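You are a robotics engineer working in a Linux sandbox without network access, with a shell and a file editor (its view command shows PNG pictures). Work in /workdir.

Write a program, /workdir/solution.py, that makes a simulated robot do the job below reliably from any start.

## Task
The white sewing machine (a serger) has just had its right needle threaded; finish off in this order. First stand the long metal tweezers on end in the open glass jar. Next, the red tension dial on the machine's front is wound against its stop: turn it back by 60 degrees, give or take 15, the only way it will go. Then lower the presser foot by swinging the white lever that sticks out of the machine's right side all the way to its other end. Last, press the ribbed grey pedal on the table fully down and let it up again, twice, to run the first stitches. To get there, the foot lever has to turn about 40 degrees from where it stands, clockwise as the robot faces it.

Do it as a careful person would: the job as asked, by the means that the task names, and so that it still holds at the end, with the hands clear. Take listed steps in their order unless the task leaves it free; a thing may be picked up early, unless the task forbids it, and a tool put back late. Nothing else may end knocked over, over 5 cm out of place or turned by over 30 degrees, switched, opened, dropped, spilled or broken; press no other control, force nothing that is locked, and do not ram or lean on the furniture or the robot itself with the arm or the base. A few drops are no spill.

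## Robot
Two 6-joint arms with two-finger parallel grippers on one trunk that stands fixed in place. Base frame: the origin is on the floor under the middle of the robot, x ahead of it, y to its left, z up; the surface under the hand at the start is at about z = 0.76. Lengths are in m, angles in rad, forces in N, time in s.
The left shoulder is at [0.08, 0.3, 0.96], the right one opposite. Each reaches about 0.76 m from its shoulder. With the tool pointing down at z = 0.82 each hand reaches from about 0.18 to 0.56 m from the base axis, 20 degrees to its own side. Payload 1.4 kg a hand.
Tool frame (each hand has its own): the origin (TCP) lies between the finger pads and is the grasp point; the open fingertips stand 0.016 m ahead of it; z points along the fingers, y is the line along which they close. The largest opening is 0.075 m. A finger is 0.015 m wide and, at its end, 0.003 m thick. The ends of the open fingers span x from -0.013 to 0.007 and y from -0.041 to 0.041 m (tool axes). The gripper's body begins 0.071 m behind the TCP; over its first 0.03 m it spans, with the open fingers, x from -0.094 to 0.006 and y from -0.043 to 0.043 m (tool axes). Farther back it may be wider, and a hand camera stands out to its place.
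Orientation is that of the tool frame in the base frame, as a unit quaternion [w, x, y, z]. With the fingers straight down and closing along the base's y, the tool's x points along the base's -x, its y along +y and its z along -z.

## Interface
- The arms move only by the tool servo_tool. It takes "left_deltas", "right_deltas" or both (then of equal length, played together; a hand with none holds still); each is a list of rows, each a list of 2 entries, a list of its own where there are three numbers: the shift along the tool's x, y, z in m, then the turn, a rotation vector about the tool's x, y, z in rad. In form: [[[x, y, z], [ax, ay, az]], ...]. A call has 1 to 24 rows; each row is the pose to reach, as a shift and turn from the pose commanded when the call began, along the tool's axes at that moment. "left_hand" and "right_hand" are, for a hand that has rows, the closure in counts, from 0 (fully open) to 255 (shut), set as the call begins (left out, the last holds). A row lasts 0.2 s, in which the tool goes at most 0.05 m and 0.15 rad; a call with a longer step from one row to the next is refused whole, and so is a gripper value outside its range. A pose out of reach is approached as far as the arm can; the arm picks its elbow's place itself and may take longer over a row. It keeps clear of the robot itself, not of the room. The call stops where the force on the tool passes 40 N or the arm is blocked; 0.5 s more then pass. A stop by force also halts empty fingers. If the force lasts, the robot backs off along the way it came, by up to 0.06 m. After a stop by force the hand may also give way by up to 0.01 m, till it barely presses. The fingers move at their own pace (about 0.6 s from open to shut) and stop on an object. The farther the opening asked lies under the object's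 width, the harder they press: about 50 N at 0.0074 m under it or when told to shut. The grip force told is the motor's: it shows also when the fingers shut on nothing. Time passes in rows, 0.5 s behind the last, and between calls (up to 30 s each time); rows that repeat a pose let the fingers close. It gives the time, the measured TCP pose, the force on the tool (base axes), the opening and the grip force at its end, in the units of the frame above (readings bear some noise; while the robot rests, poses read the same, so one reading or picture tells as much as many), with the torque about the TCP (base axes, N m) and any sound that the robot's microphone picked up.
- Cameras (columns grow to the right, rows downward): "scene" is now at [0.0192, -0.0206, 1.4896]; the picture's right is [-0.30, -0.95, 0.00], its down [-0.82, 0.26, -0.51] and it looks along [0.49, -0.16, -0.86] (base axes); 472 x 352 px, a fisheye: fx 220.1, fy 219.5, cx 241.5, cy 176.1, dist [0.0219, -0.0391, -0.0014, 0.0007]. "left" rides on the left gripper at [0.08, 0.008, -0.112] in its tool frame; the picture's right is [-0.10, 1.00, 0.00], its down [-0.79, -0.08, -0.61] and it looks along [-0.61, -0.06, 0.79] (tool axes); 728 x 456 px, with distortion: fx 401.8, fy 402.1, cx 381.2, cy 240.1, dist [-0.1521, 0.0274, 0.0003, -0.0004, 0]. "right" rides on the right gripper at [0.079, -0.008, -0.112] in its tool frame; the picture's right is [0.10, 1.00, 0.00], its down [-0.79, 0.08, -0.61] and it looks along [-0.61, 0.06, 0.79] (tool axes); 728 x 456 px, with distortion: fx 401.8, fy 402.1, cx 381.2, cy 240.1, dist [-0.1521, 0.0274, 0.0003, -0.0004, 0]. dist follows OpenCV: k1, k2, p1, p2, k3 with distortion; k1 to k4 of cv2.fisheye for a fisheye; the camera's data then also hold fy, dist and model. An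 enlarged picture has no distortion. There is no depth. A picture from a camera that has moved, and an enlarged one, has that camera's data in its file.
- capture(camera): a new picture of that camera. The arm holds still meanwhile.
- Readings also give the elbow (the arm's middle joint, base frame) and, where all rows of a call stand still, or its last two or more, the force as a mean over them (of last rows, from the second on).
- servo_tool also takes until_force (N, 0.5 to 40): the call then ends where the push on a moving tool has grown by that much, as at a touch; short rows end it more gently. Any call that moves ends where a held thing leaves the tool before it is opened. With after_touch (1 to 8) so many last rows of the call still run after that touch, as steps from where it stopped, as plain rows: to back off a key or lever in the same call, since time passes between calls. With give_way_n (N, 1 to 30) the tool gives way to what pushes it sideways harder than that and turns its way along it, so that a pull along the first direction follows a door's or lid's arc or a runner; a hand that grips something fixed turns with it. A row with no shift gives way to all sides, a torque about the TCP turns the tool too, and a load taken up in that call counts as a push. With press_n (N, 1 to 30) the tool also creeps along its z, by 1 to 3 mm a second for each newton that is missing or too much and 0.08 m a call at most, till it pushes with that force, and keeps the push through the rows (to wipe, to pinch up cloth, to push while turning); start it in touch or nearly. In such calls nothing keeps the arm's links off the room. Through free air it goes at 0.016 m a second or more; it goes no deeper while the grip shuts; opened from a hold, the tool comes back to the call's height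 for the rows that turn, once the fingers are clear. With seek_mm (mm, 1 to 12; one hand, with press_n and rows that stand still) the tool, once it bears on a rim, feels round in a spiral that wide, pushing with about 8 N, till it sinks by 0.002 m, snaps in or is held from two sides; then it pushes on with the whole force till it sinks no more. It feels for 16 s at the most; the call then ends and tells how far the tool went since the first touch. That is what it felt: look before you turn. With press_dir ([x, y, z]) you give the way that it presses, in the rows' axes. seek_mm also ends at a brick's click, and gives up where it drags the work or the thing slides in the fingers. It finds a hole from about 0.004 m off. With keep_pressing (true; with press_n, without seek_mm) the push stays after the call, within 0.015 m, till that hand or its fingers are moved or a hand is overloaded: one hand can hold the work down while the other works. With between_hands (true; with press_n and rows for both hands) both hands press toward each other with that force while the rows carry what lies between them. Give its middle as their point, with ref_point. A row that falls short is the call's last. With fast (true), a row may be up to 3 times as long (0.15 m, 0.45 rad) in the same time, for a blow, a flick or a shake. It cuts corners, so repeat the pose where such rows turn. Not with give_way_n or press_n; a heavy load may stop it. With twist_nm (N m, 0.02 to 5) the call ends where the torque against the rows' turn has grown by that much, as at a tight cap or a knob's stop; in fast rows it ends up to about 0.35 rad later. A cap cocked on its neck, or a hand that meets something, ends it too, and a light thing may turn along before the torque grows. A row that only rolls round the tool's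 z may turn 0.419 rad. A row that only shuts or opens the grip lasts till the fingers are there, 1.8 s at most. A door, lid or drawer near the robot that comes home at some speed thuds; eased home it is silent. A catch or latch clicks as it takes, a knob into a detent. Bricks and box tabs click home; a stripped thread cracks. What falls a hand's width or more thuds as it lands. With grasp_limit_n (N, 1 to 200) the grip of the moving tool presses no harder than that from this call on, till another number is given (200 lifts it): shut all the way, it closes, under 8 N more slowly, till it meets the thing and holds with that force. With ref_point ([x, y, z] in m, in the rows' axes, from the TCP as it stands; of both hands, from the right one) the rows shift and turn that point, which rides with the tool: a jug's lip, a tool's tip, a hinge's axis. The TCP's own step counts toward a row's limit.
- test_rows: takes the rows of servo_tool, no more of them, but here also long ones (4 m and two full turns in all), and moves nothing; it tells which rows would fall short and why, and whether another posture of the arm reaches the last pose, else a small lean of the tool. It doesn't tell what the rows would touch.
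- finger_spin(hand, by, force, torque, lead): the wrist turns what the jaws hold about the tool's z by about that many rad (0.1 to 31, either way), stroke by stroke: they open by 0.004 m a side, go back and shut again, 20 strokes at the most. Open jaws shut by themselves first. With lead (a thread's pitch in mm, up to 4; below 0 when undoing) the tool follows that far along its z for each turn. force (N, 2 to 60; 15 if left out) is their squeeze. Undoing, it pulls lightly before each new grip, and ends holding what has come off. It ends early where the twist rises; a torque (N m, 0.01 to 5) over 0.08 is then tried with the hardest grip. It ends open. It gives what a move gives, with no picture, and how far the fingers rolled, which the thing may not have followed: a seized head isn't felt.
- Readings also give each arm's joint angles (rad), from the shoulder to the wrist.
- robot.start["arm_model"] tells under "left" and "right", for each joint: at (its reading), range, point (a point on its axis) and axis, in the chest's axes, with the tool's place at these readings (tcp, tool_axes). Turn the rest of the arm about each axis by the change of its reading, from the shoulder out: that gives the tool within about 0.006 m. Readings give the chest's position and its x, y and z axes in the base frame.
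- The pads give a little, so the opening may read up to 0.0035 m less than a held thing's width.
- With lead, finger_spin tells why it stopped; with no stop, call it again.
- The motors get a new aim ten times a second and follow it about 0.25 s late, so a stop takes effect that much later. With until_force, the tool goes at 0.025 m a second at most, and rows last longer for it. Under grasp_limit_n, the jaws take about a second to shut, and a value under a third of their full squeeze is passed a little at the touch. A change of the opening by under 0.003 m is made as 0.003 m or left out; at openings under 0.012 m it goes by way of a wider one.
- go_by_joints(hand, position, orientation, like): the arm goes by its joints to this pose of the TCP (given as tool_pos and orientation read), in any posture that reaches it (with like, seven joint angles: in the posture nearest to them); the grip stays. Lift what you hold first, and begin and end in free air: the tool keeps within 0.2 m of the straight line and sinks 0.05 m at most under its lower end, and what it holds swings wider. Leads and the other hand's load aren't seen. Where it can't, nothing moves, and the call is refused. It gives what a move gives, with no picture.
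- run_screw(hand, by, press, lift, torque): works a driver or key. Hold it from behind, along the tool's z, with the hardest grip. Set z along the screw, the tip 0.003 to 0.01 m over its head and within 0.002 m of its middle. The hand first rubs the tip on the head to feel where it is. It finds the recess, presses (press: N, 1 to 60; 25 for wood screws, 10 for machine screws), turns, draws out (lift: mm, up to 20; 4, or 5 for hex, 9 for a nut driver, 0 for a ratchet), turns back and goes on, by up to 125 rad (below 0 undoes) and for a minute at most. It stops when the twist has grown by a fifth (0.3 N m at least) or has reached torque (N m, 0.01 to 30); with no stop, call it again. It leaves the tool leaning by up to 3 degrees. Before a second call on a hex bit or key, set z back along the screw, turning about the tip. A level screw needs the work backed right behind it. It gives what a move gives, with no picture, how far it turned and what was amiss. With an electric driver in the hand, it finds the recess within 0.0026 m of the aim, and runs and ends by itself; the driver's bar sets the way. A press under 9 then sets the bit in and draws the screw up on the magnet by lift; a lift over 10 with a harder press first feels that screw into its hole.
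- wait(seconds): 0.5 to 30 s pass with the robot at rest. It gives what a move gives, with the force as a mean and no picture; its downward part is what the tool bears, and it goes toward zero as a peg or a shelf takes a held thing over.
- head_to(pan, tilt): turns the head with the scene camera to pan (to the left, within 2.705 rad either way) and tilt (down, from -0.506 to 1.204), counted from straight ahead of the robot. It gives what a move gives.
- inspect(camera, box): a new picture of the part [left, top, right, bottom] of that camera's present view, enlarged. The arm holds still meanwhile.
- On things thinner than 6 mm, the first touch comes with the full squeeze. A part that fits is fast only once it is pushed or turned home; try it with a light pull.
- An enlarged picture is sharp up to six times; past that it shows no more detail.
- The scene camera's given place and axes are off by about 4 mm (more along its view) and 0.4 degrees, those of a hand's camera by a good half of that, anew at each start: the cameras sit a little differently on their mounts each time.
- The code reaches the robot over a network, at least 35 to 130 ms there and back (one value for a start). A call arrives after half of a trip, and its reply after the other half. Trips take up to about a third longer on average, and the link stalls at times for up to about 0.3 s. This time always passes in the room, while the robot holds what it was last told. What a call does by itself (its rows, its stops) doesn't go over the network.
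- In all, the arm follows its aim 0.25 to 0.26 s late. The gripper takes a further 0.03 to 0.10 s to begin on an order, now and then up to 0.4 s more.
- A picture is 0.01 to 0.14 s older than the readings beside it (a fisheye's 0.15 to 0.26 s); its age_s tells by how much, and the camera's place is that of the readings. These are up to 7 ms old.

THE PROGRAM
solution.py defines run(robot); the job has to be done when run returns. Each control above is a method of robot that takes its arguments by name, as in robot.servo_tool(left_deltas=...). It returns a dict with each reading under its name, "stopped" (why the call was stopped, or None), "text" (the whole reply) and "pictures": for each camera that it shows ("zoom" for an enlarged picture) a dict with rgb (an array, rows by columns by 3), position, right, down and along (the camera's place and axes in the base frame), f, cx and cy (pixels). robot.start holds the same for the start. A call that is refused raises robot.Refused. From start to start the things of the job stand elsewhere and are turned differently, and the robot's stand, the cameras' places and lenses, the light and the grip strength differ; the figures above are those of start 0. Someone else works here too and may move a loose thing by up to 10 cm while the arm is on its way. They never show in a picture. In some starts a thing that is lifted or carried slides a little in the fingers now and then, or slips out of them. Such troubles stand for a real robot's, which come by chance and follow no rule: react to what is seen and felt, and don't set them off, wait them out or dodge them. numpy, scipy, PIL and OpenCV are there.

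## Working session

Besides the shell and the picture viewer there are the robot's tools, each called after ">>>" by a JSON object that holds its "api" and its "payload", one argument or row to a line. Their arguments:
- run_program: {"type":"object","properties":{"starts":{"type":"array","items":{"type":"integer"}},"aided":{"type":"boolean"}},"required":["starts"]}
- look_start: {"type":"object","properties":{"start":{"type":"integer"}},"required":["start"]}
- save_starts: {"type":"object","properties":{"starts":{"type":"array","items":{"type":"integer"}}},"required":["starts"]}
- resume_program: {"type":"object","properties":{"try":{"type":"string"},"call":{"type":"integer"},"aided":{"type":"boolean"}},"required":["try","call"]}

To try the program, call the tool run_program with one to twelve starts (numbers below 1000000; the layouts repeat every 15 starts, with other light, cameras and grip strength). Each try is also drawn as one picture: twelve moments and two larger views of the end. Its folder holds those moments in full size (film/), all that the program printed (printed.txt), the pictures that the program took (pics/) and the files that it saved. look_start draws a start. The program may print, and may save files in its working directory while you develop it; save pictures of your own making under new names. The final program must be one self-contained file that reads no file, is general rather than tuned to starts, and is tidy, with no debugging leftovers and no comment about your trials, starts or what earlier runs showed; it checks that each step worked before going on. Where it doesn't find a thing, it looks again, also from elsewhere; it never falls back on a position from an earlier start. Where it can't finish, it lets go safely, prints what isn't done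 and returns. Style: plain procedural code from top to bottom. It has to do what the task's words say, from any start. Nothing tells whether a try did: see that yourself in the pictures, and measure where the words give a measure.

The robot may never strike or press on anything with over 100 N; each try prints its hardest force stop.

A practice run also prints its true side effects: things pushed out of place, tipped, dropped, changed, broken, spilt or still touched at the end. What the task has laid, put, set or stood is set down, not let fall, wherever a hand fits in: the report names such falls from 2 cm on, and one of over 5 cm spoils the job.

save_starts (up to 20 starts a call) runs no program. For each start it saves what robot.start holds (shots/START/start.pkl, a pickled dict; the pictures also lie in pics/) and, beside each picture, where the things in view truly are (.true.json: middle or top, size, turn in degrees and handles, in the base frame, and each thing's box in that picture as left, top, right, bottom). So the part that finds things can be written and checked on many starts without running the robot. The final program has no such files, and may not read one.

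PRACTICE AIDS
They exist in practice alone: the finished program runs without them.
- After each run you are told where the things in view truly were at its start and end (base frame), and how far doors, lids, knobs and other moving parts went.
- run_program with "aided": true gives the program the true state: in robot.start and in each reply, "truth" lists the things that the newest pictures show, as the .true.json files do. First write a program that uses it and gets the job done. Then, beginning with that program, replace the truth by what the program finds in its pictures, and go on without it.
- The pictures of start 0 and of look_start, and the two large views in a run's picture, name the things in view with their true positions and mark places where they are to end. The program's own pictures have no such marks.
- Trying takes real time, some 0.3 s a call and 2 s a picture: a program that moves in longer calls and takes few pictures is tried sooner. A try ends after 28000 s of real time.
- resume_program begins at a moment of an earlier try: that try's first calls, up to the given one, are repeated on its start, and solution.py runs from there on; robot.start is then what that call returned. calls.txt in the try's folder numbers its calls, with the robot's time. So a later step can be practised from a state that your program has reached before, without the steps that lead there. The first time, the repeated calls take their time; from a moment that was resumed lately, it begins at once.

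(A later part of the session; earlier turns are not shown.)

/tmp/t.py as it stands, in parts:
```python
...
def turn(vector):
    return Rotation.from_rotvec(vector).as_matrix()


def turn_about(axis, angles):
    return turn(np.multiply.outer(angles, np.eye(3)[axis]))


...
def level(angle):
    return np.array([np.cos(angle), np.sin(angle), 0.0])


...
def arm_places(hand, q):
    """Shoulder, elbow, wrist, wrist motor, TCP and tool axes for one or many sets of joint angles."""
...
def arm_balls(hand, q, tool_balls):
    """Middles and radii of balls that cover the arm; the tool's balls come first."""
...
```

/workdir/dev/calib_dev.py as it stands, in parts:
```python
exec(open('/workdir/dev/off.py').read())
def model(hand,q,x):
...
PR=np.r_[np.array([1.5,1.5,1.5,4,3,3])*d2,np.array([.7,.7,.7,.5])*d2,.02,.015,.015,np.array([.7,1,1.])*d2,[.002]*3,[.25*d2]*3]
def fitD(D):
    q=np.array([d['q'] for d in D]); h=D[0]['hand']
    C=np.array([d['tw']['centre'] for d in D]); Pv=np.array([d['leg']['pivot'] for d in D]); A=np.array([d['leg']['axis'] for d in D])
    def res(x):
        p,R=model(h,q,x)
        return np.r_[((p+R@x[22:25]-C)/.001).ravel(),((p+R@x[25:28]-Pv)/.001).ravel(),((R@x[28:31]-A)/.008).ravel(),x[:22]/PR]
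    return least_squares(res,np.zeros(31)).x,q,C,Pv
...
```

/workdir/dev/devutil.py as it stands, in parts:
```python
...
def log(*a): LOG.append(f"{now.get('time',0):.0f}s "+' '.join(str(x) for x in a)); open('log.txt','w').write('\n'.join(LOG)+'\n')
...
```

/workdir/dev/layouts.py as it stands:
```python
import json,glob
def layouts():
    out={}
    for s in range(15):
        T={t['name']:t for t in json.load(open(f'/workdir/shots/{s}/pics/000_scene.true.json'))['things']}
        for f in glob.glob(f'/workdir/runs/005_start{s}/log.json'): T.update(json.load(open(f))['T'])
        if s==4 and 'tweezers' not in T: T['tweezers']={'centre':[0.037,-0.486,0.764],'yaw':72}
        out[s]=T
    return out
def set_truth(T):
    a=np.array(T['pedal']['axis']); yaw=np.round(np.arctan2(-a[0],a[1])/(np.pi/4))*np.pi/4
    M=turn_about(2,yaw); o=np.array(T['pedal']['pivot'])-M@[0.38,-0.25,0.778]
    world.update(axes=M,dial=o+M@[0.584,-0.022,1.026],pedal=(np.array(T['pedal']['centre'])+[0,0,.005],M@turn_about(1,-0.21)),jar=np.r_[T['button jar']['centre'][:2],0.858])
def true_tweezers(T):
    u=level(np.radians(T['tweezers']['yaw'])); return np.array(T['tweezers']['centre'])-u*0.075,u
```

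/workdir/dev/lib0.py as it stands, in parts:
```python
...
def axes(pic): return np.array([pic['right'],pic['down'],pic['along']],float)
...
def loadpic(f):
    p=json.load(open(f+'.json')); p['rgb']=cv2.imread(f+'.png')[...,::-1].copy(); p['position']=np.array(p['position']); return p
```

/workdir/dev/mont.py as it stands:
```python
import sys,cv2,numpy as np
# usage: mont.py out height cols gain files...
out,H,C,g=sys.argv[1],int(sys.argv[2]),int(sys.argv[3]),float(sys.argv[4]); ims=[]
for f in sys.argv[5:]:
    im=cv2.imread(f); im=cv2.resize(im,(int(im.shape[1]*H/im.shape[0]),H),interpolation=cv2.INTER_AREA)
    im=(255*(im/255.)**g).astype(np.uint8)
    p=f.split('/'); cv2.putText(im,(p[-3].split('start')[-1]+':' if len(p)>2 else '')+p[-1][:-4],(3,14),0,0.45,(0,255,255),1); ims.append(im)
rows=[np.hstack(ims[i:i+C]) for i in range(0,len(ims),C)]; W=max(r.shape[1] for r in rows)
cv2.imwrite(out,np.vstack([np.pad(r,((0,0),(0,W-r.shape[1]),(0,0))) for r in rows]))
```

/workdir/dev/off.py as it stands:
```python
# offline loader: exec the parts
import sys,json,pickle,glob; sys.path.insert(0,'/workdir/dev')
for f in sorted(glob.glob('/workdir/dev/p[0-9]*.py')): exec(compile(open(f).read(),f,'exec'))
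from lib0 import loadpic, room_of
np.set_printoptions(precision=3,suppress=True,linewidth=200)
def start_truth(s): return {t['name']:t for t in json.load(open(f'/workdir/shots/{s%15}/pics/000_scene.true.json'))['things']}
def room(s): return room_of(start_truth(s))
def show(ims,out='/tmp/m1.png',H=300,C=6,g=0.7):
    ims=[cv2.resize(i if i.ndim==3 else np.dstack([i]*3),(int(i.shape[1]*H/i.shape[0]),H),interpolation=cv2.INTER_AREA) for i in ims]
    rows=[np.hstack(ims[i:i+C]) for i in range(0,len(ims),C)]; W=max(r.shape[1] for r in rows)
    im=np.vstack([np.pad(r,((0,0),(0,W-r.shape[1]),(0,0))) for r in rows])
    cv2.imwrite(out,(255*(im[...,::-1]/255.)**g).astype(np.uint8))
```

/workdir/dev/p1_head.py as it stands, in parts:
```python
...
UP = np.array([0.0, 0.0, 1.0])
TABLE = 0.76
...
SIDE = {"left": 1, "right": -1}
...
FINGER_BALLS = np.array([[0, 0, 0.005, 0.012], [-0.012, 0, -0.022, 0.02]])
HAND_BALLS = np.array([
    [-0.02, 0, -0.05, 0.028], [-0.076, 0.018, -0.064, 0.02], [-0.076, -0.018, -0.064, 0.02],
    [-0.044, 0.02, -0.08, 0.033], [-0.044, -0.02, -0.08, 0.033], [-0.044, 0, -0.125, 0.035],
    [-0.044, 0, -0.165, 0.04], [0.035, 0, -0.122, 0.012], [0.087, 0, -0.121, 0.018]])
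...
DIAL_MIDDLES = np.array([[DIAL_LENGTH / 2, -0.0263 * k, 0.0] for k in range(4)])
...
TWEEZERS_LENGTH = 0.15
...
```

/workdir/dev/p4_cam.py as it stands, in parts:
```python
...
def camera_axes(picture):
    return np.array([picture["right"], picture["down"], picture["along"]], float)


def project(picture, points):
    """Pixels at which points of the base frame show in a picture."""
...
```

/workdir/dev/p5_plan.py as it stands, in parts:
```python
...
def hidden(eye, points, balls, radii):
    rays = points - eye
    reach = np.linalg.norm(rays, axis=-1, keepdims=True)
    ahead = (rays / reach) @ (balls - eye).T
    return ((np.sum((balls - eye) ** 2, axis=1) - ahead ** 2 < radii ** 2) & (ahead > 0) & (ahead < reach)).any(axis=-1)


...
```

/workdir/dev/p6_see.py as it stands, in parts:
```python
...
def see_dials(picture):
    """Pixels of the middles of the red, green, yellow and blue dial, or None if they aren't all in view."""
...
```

```bash
cd /workdir && cat runs/008_start13/log.txt | cut -c1-330; cat runs/008_start7/log.txt | cut -c1-250; ls runs/008_start13/pics/*png | head -14 | tr '\n' ' '; python dev/mont.py /tmp/m1.png 300 3 0.7 $(ls runs/008_start13/pics/*_left.png | head -6)
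```

```text
10s {'name': 'tweezers', 'centre': [0.42, 0.02, 0.764], 'size': [0.15, 0.007, 0.008], 'yaw': 45.0, 'tilt': 0, 'foot_top_z': [0.76, 0.768]}
10s (np.float64(2.1952802448803403), 'left', 1, 0.0, True, np.float64(0.9422939289051481), np.float64(1.3952802448803403))
17s hover [-0.0001  0.0021  0.0032]
17s [0.42, 0.02, 0.764]
21s 0.06 [0.0011 0.0003 0.059 ] [ 2.3 -1.5 -0.8]
23s 0.02 [-0.     -0.0006  0.0205] [ 0.1 -1.4  1.9]
25s touch [-0.0015  0.0012  0.0143] [-0.4  2.3  0.2] stopped in row 3 (left hand): the force on the tool changed by as much as was asked; the commanded pose now lies on the row's line, as far along as the tool got ["stopped in row 3 (left hand): the force on the tool changed by as much as was asked; the commanded pose now lies o
26s wait [-0.0025  0.0022  0.0146] [ 0.1  1.1 -0.5]
28s shut [-0.0025  0.0025  0.0146] [-2.4  2.4 -0.5] 0.0 44.0 []
28s {'name': 'tweezers', 'centre': [0.42, 0.02, 0.764], 'size': [0.15, 0.007, 0.008], 'yaw': 45.0, 'tilt': 0, 'foot_top_z': [0.76, 0.768]} {'name': 'tweezer leg', 'centre': [0.419, 0.01, 0.764], 'moves': 'turns', 'axis': [0.0, 0.0, 1.0], 'pivot': [0.376, -0.028, 0.764], 'now': -0.0, 'shut_open': [0.0, 5.0]}
28s tip [0.128  0.0039 0.0268] [1.     0.0005 0.002 ]
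30s lift pred centre [0.4209 0.0197 0.9011] dir [ 0.7084  0.7058 -0.0014] true [{'centre': [0.42, 0.02, 0.764], 'yaw': 45.0, 'tilt': 0, 'foot_top_z': [0.76, 0.768]}, {'centre': [0.419, 0.01, 0.764], 'axis': [0.0, 0.0, 1.0], 'pivot': [0.376, -0.028, 0.764]}] 0.0
10s {'name': 'tweezers', 'centre': [0.269, -0.26, 0.764], 'size': [0.15, 0.007, 0.008], 'yaw': 133.0, 'tilt': 0, 'foot_top_z': [0.76, 0.768]}
10s (np.float64(2.145786156611192), 'right', 1, 0.0, True, np.float64(0.8457861566111922), np.float64(1.44764012244017))
15s hover [ 0.002  -0.0002 -0.0003]
15s [0.269, -0.26, 0.764]
17s 0.06 [-0.0012 -0.      0.0585] [1.3 1.  1.6]
19s 0.02 [-0.0011 -0.0002  0.019 ] [0.4 1.8 3.1]
21s touch [-0.0012 -0.0006  0.0019] [ 2.9  0.5 -0.5] stopped in row 7 (right hand): the force on the tool changed by as much as was asked; the commanded pose now lies on the row's line, as far along as the tool got ["stopped in row 7 (right hand): th
22s wait [-0.0018 -0.0003  0.0016] [-0.9  0.9  0.8]
24s shut [-0.0021 -0.0003  0.0017] [-1.6  0.6  0.8] 0.002 50.1 []
24s {'name': 'tweezers', 'centre': [0.267, -0.261, 0.764], 'size': [0.15, 0.007, 0.008], 'yaw': 133.0, 'tilt': 4, 'foot_top_z': [0.76, 0.769]} {'name': 'tweezer leg', 'centre': [0.273, -0.266, 0.764], 'moves': 'turns', 'axis': [0.05, 0.05, 1.0], 'piv
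24s tip [ 0.1273 -0.0011  0.0148] [ 0.9999 -0.0068  0.0084]
26s lift pred centre [ 0.2648 -0.2614  0.8999] dir [-0.6799  0.7331  0.0141] true [{'centre': [0.265, -0.262, 0.898], 'yaw': 133.0, 'tilt': 5, 'foot_top_z': [0.893, 0.903]}, {'centre': [0.271, -0.267, 0.898], 'axis': [0.07, 0.05, 1.0], 'pivot': [0.31
runs/008_start13/pics/000_left.png runs/008_start13/pics/000_right.png runs/008_start13/pics/000_scene.png runs/008_start13/pics/003_scene.png runs/008_start13/pics/004_zoom.png runs/008_start13/pics/007_scene.png runs/008_start13/pics/008_zoom.png runs/008_start13/pics/015_left.png runs/008_start13/pics/021_left.png runs/008_start13/pics/025_left.png runs/008_start13/pics/030_left.png runs/008_start13/pics/032_left.png runs/008_start13/pics/036_left.png runs/008_start13/pics/039_left.png 
```

View /tmp/m1.png

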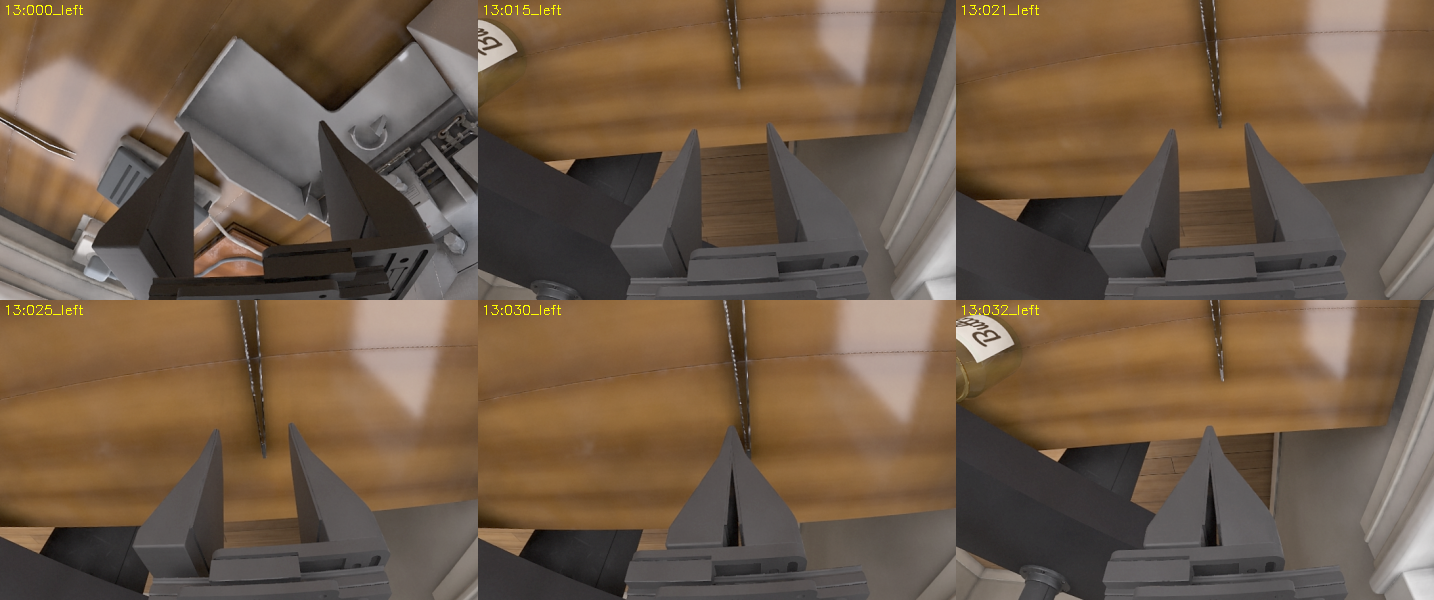

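```bash
cd /workdir/dev
cat > /tmp/t5.py <<'E'
exec(open('/workdir/dev/calib_dev.py').read())
q0=np.array([0.003,0.463,1.627,1.04,1.576,-0.005])
def fitV2(V,M,o,hand,PR,MU,sp=0.003):
    q=np.array([v['q'] for v in V]); P0=([0.584,-0.022,1.026]+DIAL_MIDDLES)
    rays=np.array([np.c_[(v['px']-[v['zoom']['cx'],v['zoom']['cy']])/v['zoom']['f'],np.ones(4)]@camera_axes(v['zoom'])@v['pose'][1] for v in V]); rays/=np.linalg.norm(rays,axis=-1,keepdims=True)
    cp=np.array([v['pose'][1].T@(v['zoom']['position']-v['pose'][0]) for v in V]); p0=arm_places(hand,q0)[4]
    def res(x):
        p,R=model(hand,q,x); P=o+(P0+[x[22],x[23],0])@M.T
        L=np.einsum('nji,nkj->nki',R,P-p[:,None])-(cp+x[16:19])[:,None]
        e=np.cross(L,rays@turn(x[19:22]).T); m=e.mean(1,keepdims=True)
        return np.r_[m.ravel()/.0015,(e-m).ravel()/.0003,(x[:22]-MU)/PR,(x[22:24]-[.008,-.004])/[.008,.005],(model(hand,q0,x)[0][0]-p0)/sp]
    return least_squares(res,np.zeros(24),loss='soft_l1',f_scale=2,x_scale=0.01).x
Z=np.zeros(22); S=Z.copy(); S[6:10]=np.radians([.45,.23,.48,.55]); SB=S.copy(); SB[13:15]=np.radians([-.3,-.95])
def pr(**k):
    P=PR.copy(); P[:3]=np.radians(.8); P[5]=np.radians(2)
    if k.get('nosag'): P[6:10]=1e-6
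    if k.get('nocam'): P[16:22]=1e-6
    if k.get('norot'): P[13:16]=1e-6
    return P
for s in (0,7):
    V,W=pickle.load(open(f'/workdir/runs/009_start{s}/V.pkl','rb')); M,o=room(s)
    for v in V: v['px']=see_dials(v['zoom'])
    D=[d for d in pickle.load(open(f'/workdir/runs/008_start{s}/D.pkl','rb')) if d['tw'] and d['leg']]
    xt,q,C,Pv=fitD(D); hand='right'; pt,Rt=model(hand,q,xt)
    U=[v for v in V if v['px'] is not None and v['hand']==hand]
    for name,P,MU in (('full',pr(),Z),('nosag',pr(nosag=1),Z),('fixsag',pr(nosag=1),S),('fixsag nocam',pr(nosag=1,nocam=1),S),('nosag nocam',pr(nosag=1,nocam=1),Z),('nosag nocam norot',pr(nosag=1,nocam=1,norot=1),Z),('fixsag base',pr(nosag=1),SB),('fixsag fixbase nocam',pr(nosag=1,nocam=1,norot=1),SB)):
        out=[]
        for n in (3,5,len(U)):
            rng=np.random.default_rng(0); E=[]
            for k in range(5 if n<len(U) else 1):
                x=fitV2([U[i] for i in rng.permutation(len(U))[:n]],M,o,hand,P,MU)
                E.append(np.linalg.norm(model(hand,q,x)[0]-pt,axis=1))
            E=np.array(E)*1000; out.append(f'n{n}: {np.sqrt((E**2).mean()):.1f}/{E.max():.1f}')
        print(s,name,out,x[22:24]*1000)
E
python /tmp/t5.py
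```

```text
0 full ['n3: 4.7/10.5', 'n5: 2.8/7.3', 'n9: 2.4/4.2'] [-3.954 -1.236]
0 nosag ['n3: 4.2/9.2', 'n5: 2.9/9.0', 'n9: 2.6/4.6'] [-2.173 -0.524]
0 fixsag ['n3: 3.9/7.4', 'n5: 2.8/6.8', 'n9: 2.4/4.1'] [-3.069 -1.448]
0 fixsag nocam ['n3: 4.7/10.5', 'n5: 3.0/6.7', 'n9: 3.1/6.3'] [-5.566 -2.298]
0 nosag nocam ['n3: 5.2/11.7', 'n5: 3.2/7.9', 'n9: 3.5/7.3'] [-4.69  -1.603]
0 nosag nocam norot ['n3: 5.5/11.4', 'n5: 4.4/8.3', 'n9: 4.3/7.5'] [-4.617 -2.548]
0 fixsag base ['n3: 3.4/6.7', 'n5: 2.9/7.2', 'n9: 2.5/4.2'] [-3.987 -1.36 ]
0 fixsag fixbase nocam ['n3: 4.5/10.0', 'n5: 3.8/7.5', 'n9: 3.7/5.8'] [-6.915 -2.641]
7 full ['n3: 7.4/19.5', 'n5: 7.0/13.7', 'n10: 5.3/7.4'] [ 2.394 -0.647]
7 nosag ['n3: 7.3/19.6', 'n5: 6.2/12.1', 'n10: 4.9/7.4'] [ 2.576 -0.094]
7 fixsag ['n3: 6.9/19.1', 'n5: 5.9/11.0', 'n10: 4.5/6.2'] [ 1.393 -0.918]
7 fixsag nocam ['n3: 6.8/16.6', 'n5: 5.5/10.2', 'n10: 4.9/7.2'] [-0.557 -1.415]
7 nosag nocam ['n3: 7.2/17.0', 'n5: 6.0/11.0', 'n10: 5.5/7.9'] [ 0.468 -0.669]
7 nosag nocam norot ['n3: 8.0/17.7', 'n5: 7.5/13.4', 'n10: 7.3/11.3'] [ 2.031 -1.713]
7 fixsag base ['n3: 5.9/17.9', 'n5: 5.6/11.9', 'n10: 3.7/5.8'] [ 0.555 -0.816]
7 fixsag fixbase nocam ['n3: 6.3/15.8', 'n5: 5.6/10.2', 'n10: 4.9/7.4'] [-0.542 -1.792]
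```

```bash
cd /workdir/dev && cat > /tmp/t6.py <<'E'
exec(open('/workdir/dev/off.py').read())
import layouts; L=layouts.layouts()
def flat(p,c,u,size,res):
    v=np.cross(UP,u); a=(np.arange(int(size[0]/res))-size[0]/res/2)*res; b=(np.arange(int(size[1]/res))-size[1]/res/2)*res
    P=c+a[None,:,None]*u-b[:,None,None]*v
    px=project(p,P).astype(np.float32); return cv2.remap(p['rgb'],px[...,0],px[...,1],cv2.INTER_CUBIC)
ims=[]
def add(s,f):
    p=loadpic(f); t=L[s]['tweezers']; c=np.array(t['centre'])+[0,0,.003]; u=level(np.radians(t['yaw']))
    px=project(p,c); h,w=p['rgb'].shape[:2]
    if 30<px[0]<w-30 and 30<px[1]<h-30:
        im=flat(p,c,u,(0.22,0.07),0.0005); cv2.putText(im,f'{s}:{f[-9:]} {np.linalg.norm(c-p["position"])/p["f"]*1000:.2f}',(2,12),0,.4,(255,255,0)); ims.append(im)
for s in (1,2,5,8,10,12,13):
    for n in ('012','015','018','021'): add(s,f'/workdir/runs/005_start{s}/pics/{n}_zoom')
for s in (0,7,13):
    for n in ('004','008'): add(s,f'/workdir/runs/008_start{s}/pics/{n}_zoom')
    for f in sorted(glob.glob(f'/workdir/runs/008_start{s}/pics/*_left.png')+glob.glob(f'/workdir/runs/008_start{s}/pics/*_right.png'))[2:5]: add(s,f[:-4])
for n in ('015','020','023'): add(0,f'/workdir/runs/007_start0/pics/{n}_right')
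show(ims,H=140,C=4,g=0.8)
E
python /tmp/t6.py
```

```text
(no output)
```

View /tmp/m1.png

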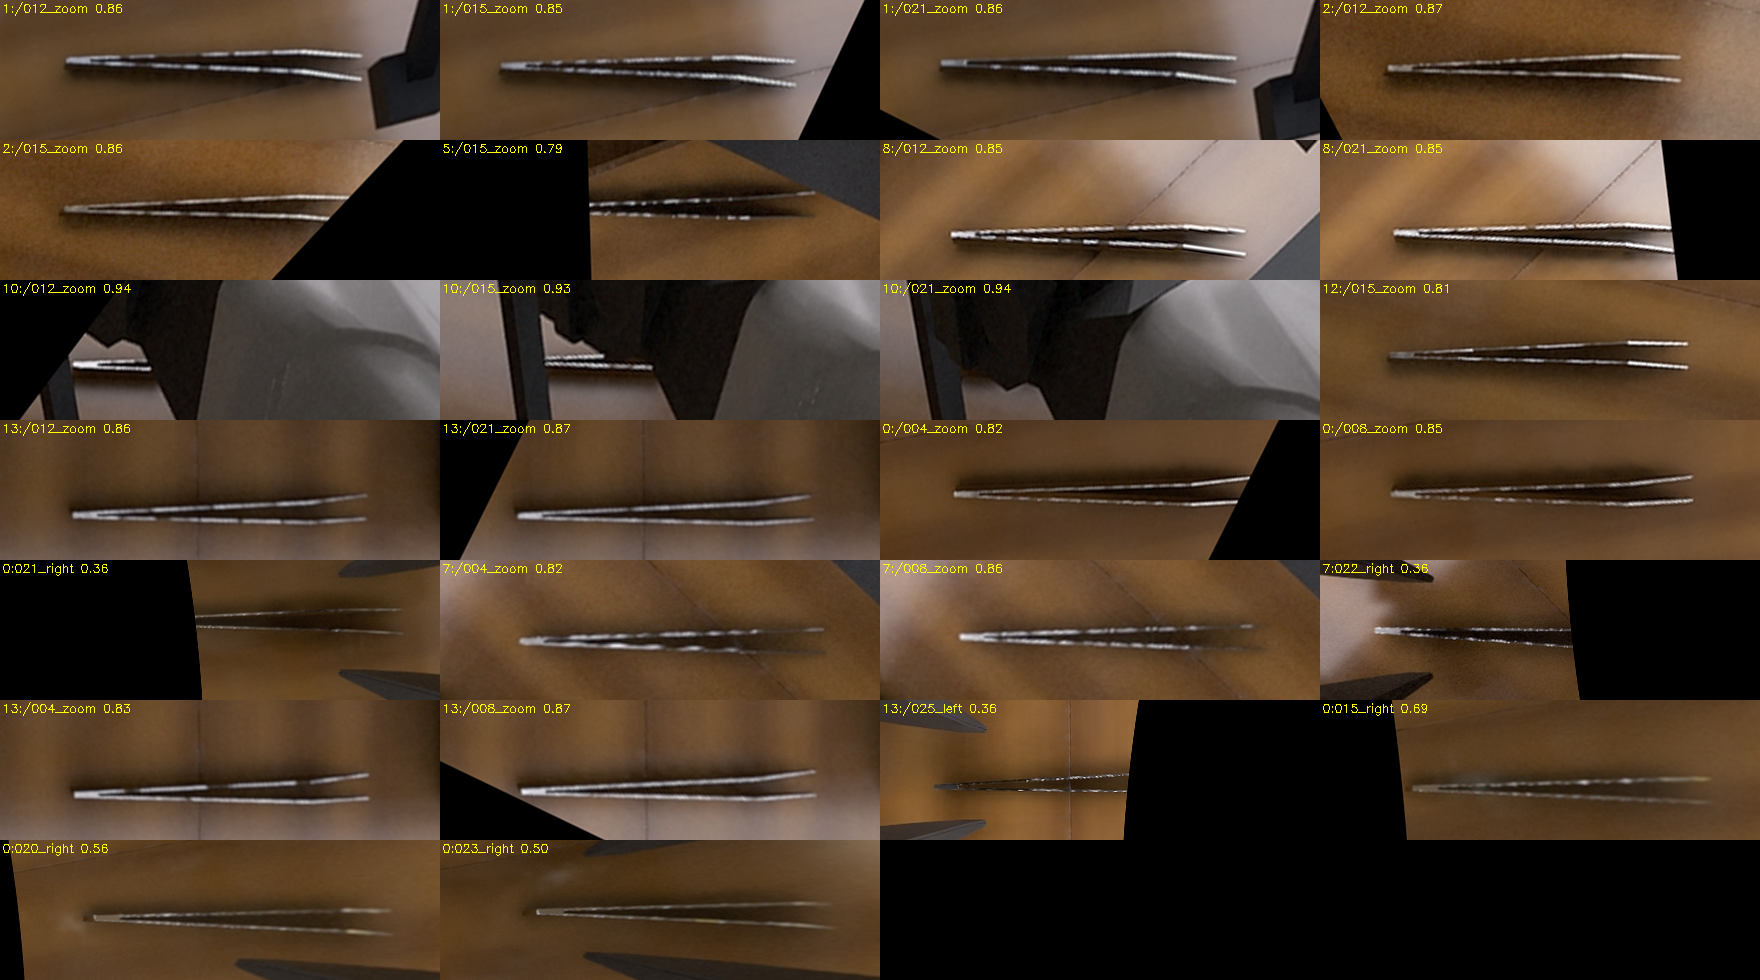

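```bash
cd /workdir/dev && cat >> p6_see.py <<'E'


def flat_view(picture, middle, axes, reach, step):
    """A picture laid on the plane of the first two axes: its colours, where they are known, and their places."""
    steps = np.arange(-round(reach / step), round(reach / step) + 1) * step
    places = middle + steps[None, :, None] * axes[:, 0] + steps[:, None, None] * axes[:, 1]
    pixels = project(picture, places).astype(np.float32)
    known = np.all((pixels > 1) & (pixels < np.array(picture["rgb"].shape[1::-1]) - 2), axis=-1)
    known &= (places - picture["position"]) @ picture["along"] > 0.5 * np.linalg.norm(places - picture["position"], axis=-1)
    colours = cv2.remap(picture["rgb"], pixels, None, cv2.INTER_LINEAR, borderMode=cv2.BORDER_REPLICATE)
    return colours.astype(np.float32), known, places


def best_match(evidence, pattern, angles):
    """Slide and turn a pattern over a map: the best score, its row and column, and the angle."""
    middle = (pattern.shape[0] - 1) / 2
    best = (-np.inf, None, None)
    for angle in angles:
        turned = cv2.warpAffine(pattern, cv2.getRotationMatrix2D((middle, middle), -np.degrees(angle), 1), pattern.shape)
        _, score, _, (column, row) = cv2.minMaxLoc(cv2.filter2D(evidence, -1, turned, borderType=cv2.BORDER_CONSTANT))
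        best = max(best, (score, (row, column), angle), key=lambda choice: choice[0])
    return best


def pattern_grid(reach, step):
    steps = np.arange(-round(reach / step), round(reach / step) + 1) * step
    return np.meshgrid(steps, steps)


def share(mask):
    return (mask / mask.sum()).astype(np.float32)


def see_tweezers(picture, point, reach):
    """The lying tweezers near a point, a narrow V of bright lines: score, joined end and way to the tips."""
    step = 0.0008
    colours, known, places = flat_view(picture, np.r_[point[:2], TABLE + 0.007], np.eye(3), reach, step)
    blue = cv2.GaussianBlur(np.log(colours[..., 2] + 12), (0, 0), 0.7)
    lines = cv2.morphologyEx(blue, cv2.MORPH_TOPHAT, cv2.getStructuringElement(cv2.MORPH_ELLIPSE, (7, 7)))
    evidence = (np.clip((lines - np.median(lines[known])) / 0.25, 0, 1) - 0.2) * known
    x, y = pattern_grid(0.09, step)
    off_leg = abs(y) - np.clip(0.0006 + 0.042 * (x + 0.06), 0.0006, None)
    legs = (abs(x) < TWEEZERS_LENGTH / 2) * np.exp(-(off_leg / 0.001) ** 2)
    around = (abs(x) < 0.088) & (off_leg < 0.008) & ((abs(off_leg) > 0.0025) | (abs(x) > TWEEZERS_LENGTH / 2 + 0.002))
    evidence = evidence.astype(np.float32)
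    pattern = share(legs) - 1.5 * share(around)
    score, place, angle = best_match(evidence, pattern, np.radians(np.arange(0, 360, 2)))
    return score, places[place] - level(angle) * TWEEZERS_LENGTH / 2, level(angle)
E
cat > /tmp/t7.py <<'E'
exec(open('/workdir/dev/off.py').read())
import layouts,time; L=layouts.layouts()
def test(s,f,hand=False):
    p=loadpic(f); t=L[s]['tweezers']; c=np.array(t['centre'])+[0,0,.003]; u=level(np.radians(t['yaw'])); h,w=p['rgb'].shape[:2]
    px=project(p,c+np.linspace(-.075,.075,10)[:,None]*u); vis=np.all((px>0)&(px<[w,h]),1).mean()
    if hand: m=c; r=0.13
    else:
        ray=np.array([(w/2-p['cx'])/p['f'],(h/2-p['cy'])/p['f'],1])@camera_axes(p); m=p['position']+ray*(0.76-p['position'][2])/ray[2]; r=0.24
    t0=time.time(); sc,j,a=see_tweezers(p,m,r); e=j+a*.075-c
    print(s,f[-9:],'vis',vis,'score %.2f'%sc,'err',(np.array([e@u,e@np.cross(UP,u)])*1000).round(),round(np.degrees(np.arctan2(np.cross(u,a)[2],u@a))),'%.1fs'%(time.time()-t0))
for s in (1,2,4,5,8,10,12,13):
    for n in ('012','015','018','021'): test(s,f'/workdir/runs/005_start{s}/pics/{n}_zoom')
for s in (0,7,13):
    for n in ('004','008'): test(s,f'/workdir/runs/008_start{s}/pics/{n}_zoom')
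    h='left' if s==13 else 'right'
    for f in sorted(glob.glob(f'/workdir/runs/008_start{s}/pics/*_{h}.png'))[1:4]: test(s,f[:-4],1)
for n in ('015','020','023'): test(0,f'/workdir/runs/007_start0/pics/{n}_right',1)
E
python /tmp/t7.py
```

```text
1 /012_zoom vis 1.0 score 0.88 err [-6.  5.] -1 3.2s
1 /015_zoom vis 1.0 score 0.91 err [-9.  2.] -1 2.8s
1 /018_zoom vis 0.0 score 0.22 err [-398. -112.] 15 2.9s
1 /021_zoom vis 1.0 score 0.86 err [-11.   4.] -1 2.9s
2 /012_zoom vis 1.0 score 0.90 err [-3.  2.] 0 2.9s
2 /015_zoom vis 0.9 score 0.82 err [-13.   2.] 0 2.7s
2 /018_zoom vis 0.0 score 0.22 err [-277.   58.] 66 2.8s
2 /021_zoom vis 0.7 score 0.48 err [141. 387.] -104 2.7s
4 /012_zoom vis 1.0 score 0.35 err [-132.  -58.] 110 2.6s
4 /015_zoom vis 0.9 score 0.29 err [  60. -153.] 156 2.9s
4 /018_zoom vis 0.0 score 0.26 err [ 321. -175.] -108 2.6s
4 /021_zoom vis 1.0 score 0.55 err [-136. -279.] 56 2.8s
5 /012_zoom vis 0.6 score 0.55 err [-17.  -1.] 1 2.9s
5 /015_zoom vis 0.7 score 0.64 err [-0.  1.] 1 3.1s
5 /018_zoom vis 0.0 score 0.18 err [453.  17.] -1 2.8s
5 /021_zoom vis 0.0 score 0.50 err [  98. -494.] 103 3.6s
8 /012_zoom vis 1.0 score 0.82 err [-10. -13.] 0 2.9s
8 /015_zoom vis 0.3 score 0.29 err [-17. -13.] 0 3.0s
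8 /018_zoom vis 0.0 score 0.30 err [-317. -327.] -138 2.9s
8 /021_zoom vis 0.9 score 0.73 err [-10. -11.] 0 2.9s
10 /012_zoom vis 0.9 score 0.30 err [229. -47.] 133 2.9s
10 /015_zoom vis 1.0 score 0.33 err [-70.  -3.] 175 3.0s
10 /018_zoom vis 0.0 score 0.32 err [-255.   24.] 89 2.6s
10 /021_zoom vis 1.0 score 0.55 err [162. 280.] -109 3.0s
12 /012_zoom vis 0.5 score 0.52 err [-3. -1.] -1 2.7s
12 /015_zoom vis 1.0 score 0.84 err [-4. -2.] 1 2.9s
12 /018_zoom vis 0.1 score 0.27 err [-117.  146.] 65 2.5s
12 /021_zoom vis 0.1 score 0.49 err [254. 349.] -105 2.8s
13 /012_zoom vis 1.0 score 0.94 err [ -2. -11.] 1 2.7s
13 /015_zoom vis 0.2 score 0.33 err [177. 157.] -87 2.7s
13 /018_zoom vis 0.0 score 0.21 err [-32. 527.] 73 2.5s
13 /021_zoom vis 1.0 score 0.95 err [ -0. -12.] 1 2.9s
0 /004_zoom vis 0.9 score 0.83 err [-8. -2.] 1 2.8s
0 /008_zoom vis 1.0 score 0.85 err [-1. -2.] 1 2.8s
0 015_right vis 0.5 score 0.60 err [16. -5.] 1 1.5s
0 019_right vis 0.6 score 0.53 err [5. 1.] 1 1.3s
0 021_right vis 0.6 score 0.55 err [14.  4.] 1 1.4s
7 /004_zoom vis 1.0 score 0.77 err [ 2. -6.] -1 2.9s
7 /008_zoom vis 1.0 score 0.82 err [-0. -4.] -1 2.7s
7 015_right vis 0.5 score 0.49 err [-30. -10.] -3 1.6s
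7 019_right vis 0.6 score 0.57 err [-28.  -5.] -3 1.5s
7 022_right vis 0.6 score 0.55 err [-23.  -3.] -3 1.1s
13 /004_zoom vis 1.0 score 0.94 err [ -2. -11.] 1 2.9s
13 /008_zoom vis 1.0 score 0.90 err [ -0. -10.] 1 2.8s
13 /015_left vis 0.5 score 0.38 err [-21.  -9.] 1 1.4s
13 /021_left vis 0.6 score 0.42 err [-23.  -8.] 1 1.4s
13 /025_left vis 0.6 score 0.39 err [-17.  -7.] 1 1.3s
0 015_right vis 0.9 score 0.89 err [10. -9.] -1 1.5s
0 020_right vis 1.0 score 0.95 err [ 9. -5.] -1 1.5s
0 023_right vis 1.0 score 0.94 err [10. -1.] -1 1.6s
```

```bash
cd /workdir/dev && cat > /tmp/t6.py <<'E'
exec(open('/workdir/dev/off.py').read())
import layouts; L=layouts.layouts()
ims=[];ims2=[];ims3=[]
def add(s,f,name,out,dz,r):
    p=loadpic(f); t=L[s][name]; c=np.array(t['centre'])+[0,0,dz]; M,o=room(s)
    px=project(p,c); h,w=p['rgb'].shape[:2]
    if 30<px[0]<w-30 and 30<px[1]<h-30:
        im=flat_view(p,c,M@turn_about(1,-0.21 if name=='pedal' else 0)@[[0,1,0],[1,0,0],[0,0,-1]]*-1,r,r/100)[0].astype(np.uint8); cv2.putText(im,f'{s}:{f[-9:]}',(2,12),0,.4,(255,255,0)); out.append(im)
for s in (1,2,4,5,8,10,12,13):
    for n in ('012','015','018'): add(s,f'/workdir/runs/005_start{s}/pics/{n}_zoom','button jar',ims,0.049,0.06)
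    add(s,f'/workdir/runs/005_start{s}/pics/021_zoom','pedal',ims2,0.005,0.12)
for s in (2,4,5,10,12):
    f=f'/workdir/runs/005_start{s}/pics/021_zoom'; p=loadpic(f); M,o=room(s); sc,j,a=see_tweezers(p,o+M@[.44,-.25,0],0.24)
    im=p['rgb'].copy()
    for k in (0,.15): cv2.circle(im,tuple(project(p,j+a*k).astype(int).tolist()),9,(255,0,0),1)
    ims3.append(im)
show(ims+ims2+ims3[:3],H=220,C=8,g=0.8)
E
python /tmp/t6.py
```

```text
(no output)
```

View /tmp/m1.png

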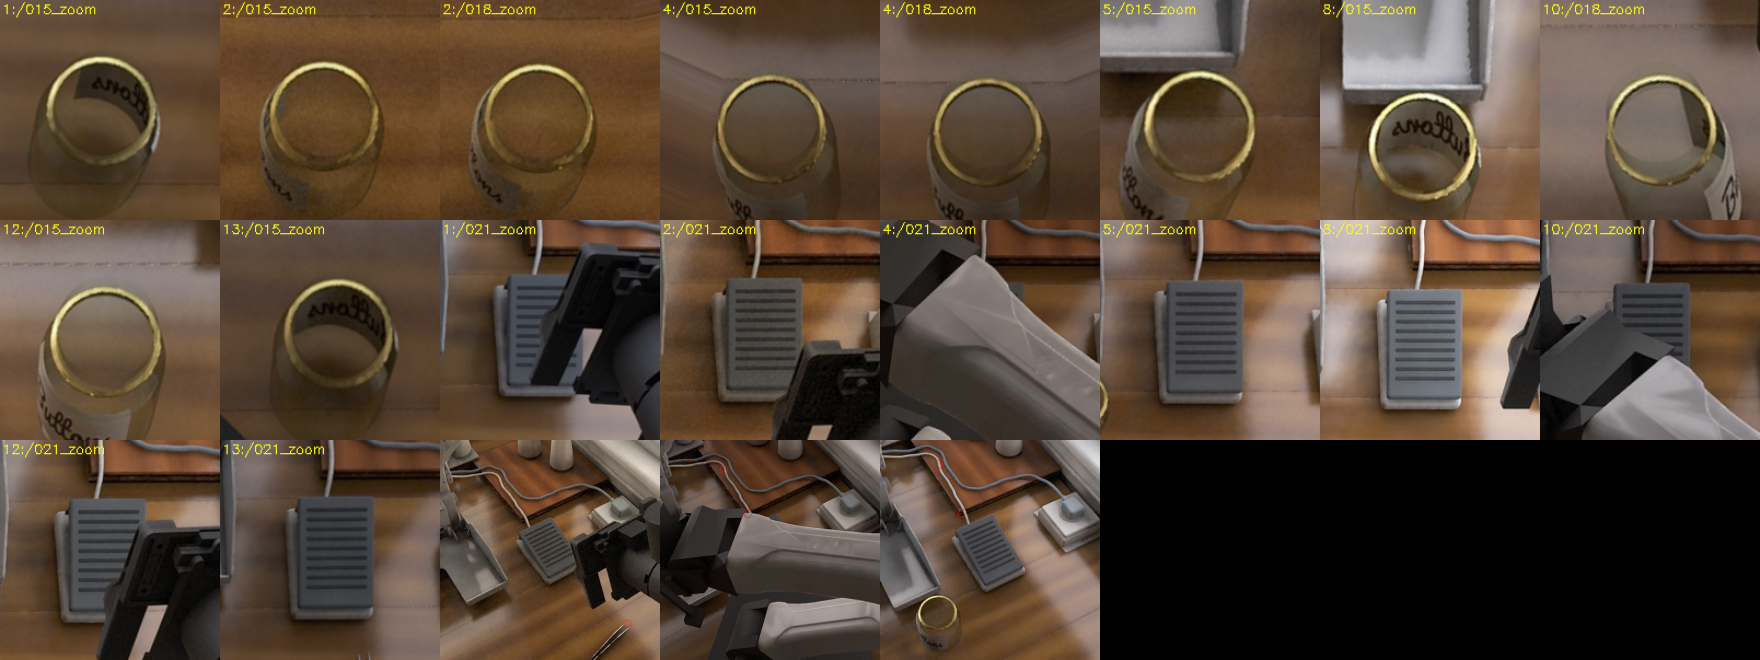

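```bash
cd /workdir/dev && cat > /tmp/t6.py <<'E'
exec(open('/workdir/dev/off.py').read())
import layouts; L=layouts.layouts()
from scipy.signal import find_peaks
for s in (5,8,13):
    p=loadpic(f'/workdir/runs/005_start{s}/pics/021_zoom'); M,o=room(s); c=np.array(L[s]['pedal']['centre'])+[0,0,.005]
    im=flat_view(p,c,M@turn_about(1,-0.21),0.1,0.0005)[0].mean(-1)
    pr=np.log(im[170:230].mean(0)); pk=find_peaks(-pr,prominence=.12)[0]; print(s,(pk-200)*.5,np.round(pr[pk]-pr[pk+10],2))
    r=np.log(im[:,pk[3:9]].mean(1))-np.log(im[:,pk[3:9]+10].mean(1)); print((np.where(r<-.15)[0][[0,-1]]-200)*.5)
    print(np.round(pr[pk[4]-10:pk[4]+11]-pr[pk[4]],2))
# rest posture
globals()['joints']=lambda h: Q[h]
import itertools
res=[]
B=np.vstack([FINGER_BALLS,HAND_BALLS])
gx,gy=np.meshgrid(np.arange(.13,.5,.04),np.arange(-.38,.28,.04)); G=np.c_[gx.ravel(),gy.ravel(),np.full(gx.size,.76)]
stands=[]
for s in range(15):
    M,o=room(s); stands.append((M,o)); print(s,np.degrees(np.arctan2(M[1,0],M[0,0])).round(),o)
for q in itertools.product([0,.3],[-.9,-.6,-.3,0,.3],[.7,1.0,1.3,1.6,2.,2.62],[-1.2,-.6,0,.6,1.2],[np.pi/2],[0]):
    q=np.array(q); Q={'left':q,'right':q}; hid=[];cl=[];dd=[]
    bs=[arm_balls(h,q,B) for h in SIDE]; b=np.vstack([x[0][0] for x in bs]); r=np.r_[bs[0][1],bs[1][1]]
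    for s in (0,1,2,4,5,10,13,9):
        M,o=stands[s]; P=o+G@M.T; P=P[~((P[:,0]<.19)&(abs(P[:,1])<.47))]
        hid.append(hidden(np.array([.01,0,1.49]),P,b,r+.005).mean()); dd.append(hidden(np.array([.01,0,1.49]),o+np.array([[.59,-.02,1.026],[.59,-.1,1.026],[.66,-.17,.96]])@M.T,b,r+.02).mean())
    res.append((np.mean(hid)+max(dd),max(hid),max(dd),q,arm_places('right',q)[4],b[:,2].max(),b[:,0].min()))
res.sort(key=lambda r:r[0])
for r in res[:14]: print(*[np.round(x,2) for x in r])
print([np.round(x,2) for r in res if np.allclose(r[3][:4],[0,-.3,1.3,.6]) for x in r])
E
python /tmp/t6.py
```

```text
5 [-81.5 -68.5 -47.  -36.5 -26.  -15.   -4.5   6.   17.   27.5  38.5  76.5  82. ] [-1.8  -0.62 -0.59 -0.63 -0.64 -0.66 -0.63 -0.63 -0.62 -0.68 -0.7  -0.14 -0.93]
[-29.   37.5]
[0.63 0.63 0.63 0.63 0.63 0.64 0.63 0.57 0.4  0.16 0.   0.02 0.08 0.09 0.08 0.13 0.27 0.45 0.57 0.63 0.64]
8 [-88.  -75.5 -54.5 -44.  -33.5 -23.  -13.   -2.5   8.   18.5  29.   66.5  72. ] [-1.82 -0.64 -0.68 -0.67 -0.66 -0.62 -0.71 -0.68 -0.65 -0.69 -0.74 -0.24 -1.03]
[-100.    37.5]
[0.64 0.64 0.65 0.64 0.64 0.66 0.67 0.57 0.34 0.07 0.   0.13 0.21 0.18 0.15 0.21 0.38 0.56 0.66 0.67 0.66]
13 [-77.5 -63.5 -41.5 -31.  -20.5 -10.    0.5  11.   22.   32.5  43.   78. ] [-2.03 -0.65 -0.62 -0.59 -0.6  -0.59 -0.61 -0.63 -0.62 -0.66 -0.73 -0.19]
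[-41.   25.5]
[0.59 0.58 0.58 0.58 0.59 0.58 0.54 0.43 0.24 0.05 0.   0.04 0.08 0.09 0.13 0.22 0.36 0.49 0.57 0.6  0.6 ]
0 0.0 [0. 0. 0.]
1 0.0 [ 0.  -0.1  0. ]
2 0.0 [ 0.1 -0.1  0. ]
3 0.0 [0.05 0.   0.  ]
4 -45.0 [ 0.    -0.071  0.   ]
5 45.0 [-0.  0.  0.]
6 0.0 [ 0.1 -0.1  0. ]
7 0.0 [ 0.   -0.05  0.  ]
8 0.0 [0. 0. 0.]
9 0.0 [0. 0. 0.]
10 -45.0 [ 0.141 -0.142  0.   ]
11 0.0 [ 0.1 -0.1  0. ]
12 0.0 [ 0.05 -0.1   0.  ]
13 45.0 [0.036 0.035 0.   ]
14 0.0 [ 0.1  -0.05  0.  ]
0.02 0.09 0.0 [ 0.3  -0.9   0.7  -1.2   1.57  0.  ] [-0.44 -0.45  1.44] 1.5 -0.44
0.02 0.09 0.0 [ 0.3  -0.9   0.7  -0.6   1.57  0.  ] [-0.36 -0.43  1.55] 1.55 -0.37
0.02 0.09 0.0 [ 0.3  -0.9   0.7   0.    1.57  0.  ] [-0.23 -0.39  1.6 ] 1.6 -0.29
0.02 0.09 0.0 [ 0.3  -0.9   0.7   0.6   1.57  0.  ] [-0.09 -0.35  1.56] 1.56 -0.24
0.02 0.09 0.0 [ 0.3  -0.9   0.7   1.2   1.57  0.  ] [-0.01 -0.32  1.44] 1.47 -0.22
0.02 0.09 0.0 [ 0.3  -0.9   1.   -1.2   1.57  0.  ] [-0.34 -0.42  1.52] 1.54 -0.34
0.02 0.09 0.0 [ 0.3  -0.9   1.   -0.6   1.57  0.  ] [-0.22 -0.39  1.6 ] 1.61 -0.26
0.02 0.09 0.0 [ 0.3  -0.9   1.    0.    1.57  0.  ] [-0.09 -0.35  1.61] 1.61 -0.2
0.02 0.09 0.0 [ 0.3  -0.9   1.    0.6   1.57  0.  ] [ 0.03 -0.31  1.53] 1.53 -0.15
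0.02 0.09 0.0 [ 0.3  -0.9   1.    1.2   1.57  0.  ] [ 0.08 -0.29  1.4 ] 1.45 -0.15
0.02 0.09 0.0 [ 0.3  -0.9   1.3  -1.2   1.57  0.  ] [-0.21 -0.38  1.57] 1.57 -0.23
0.02 0.09 0.0 [ 0.3  -0.9   1.3  -0.6   1.57  0.  ] [-0.08 -0.34  1.62] 1.62 -0.15
0.02 0.09 0.0 [ 0.3  -0.9   1.3   0.    1.57  0.  ] [ 0.05 -0.3   1.58] 1.58 -0.12
0.02 0.09 0.0 [ 0.3  -0.9   1.3   0.6   1.57  0.  ] [ 0.13 -0.28  1.47] 1.49 -0.12
[np.float64(0.37), np.float64(0.16), np.float64(0.33), array([ 0.  , -0.3 ,  1.3 ,  0.6 ,  1.57,  0.  ]), array([ 0.41, -0.3 ,  1.34]), np.float64(1.45), np.float64(0.0)]
```

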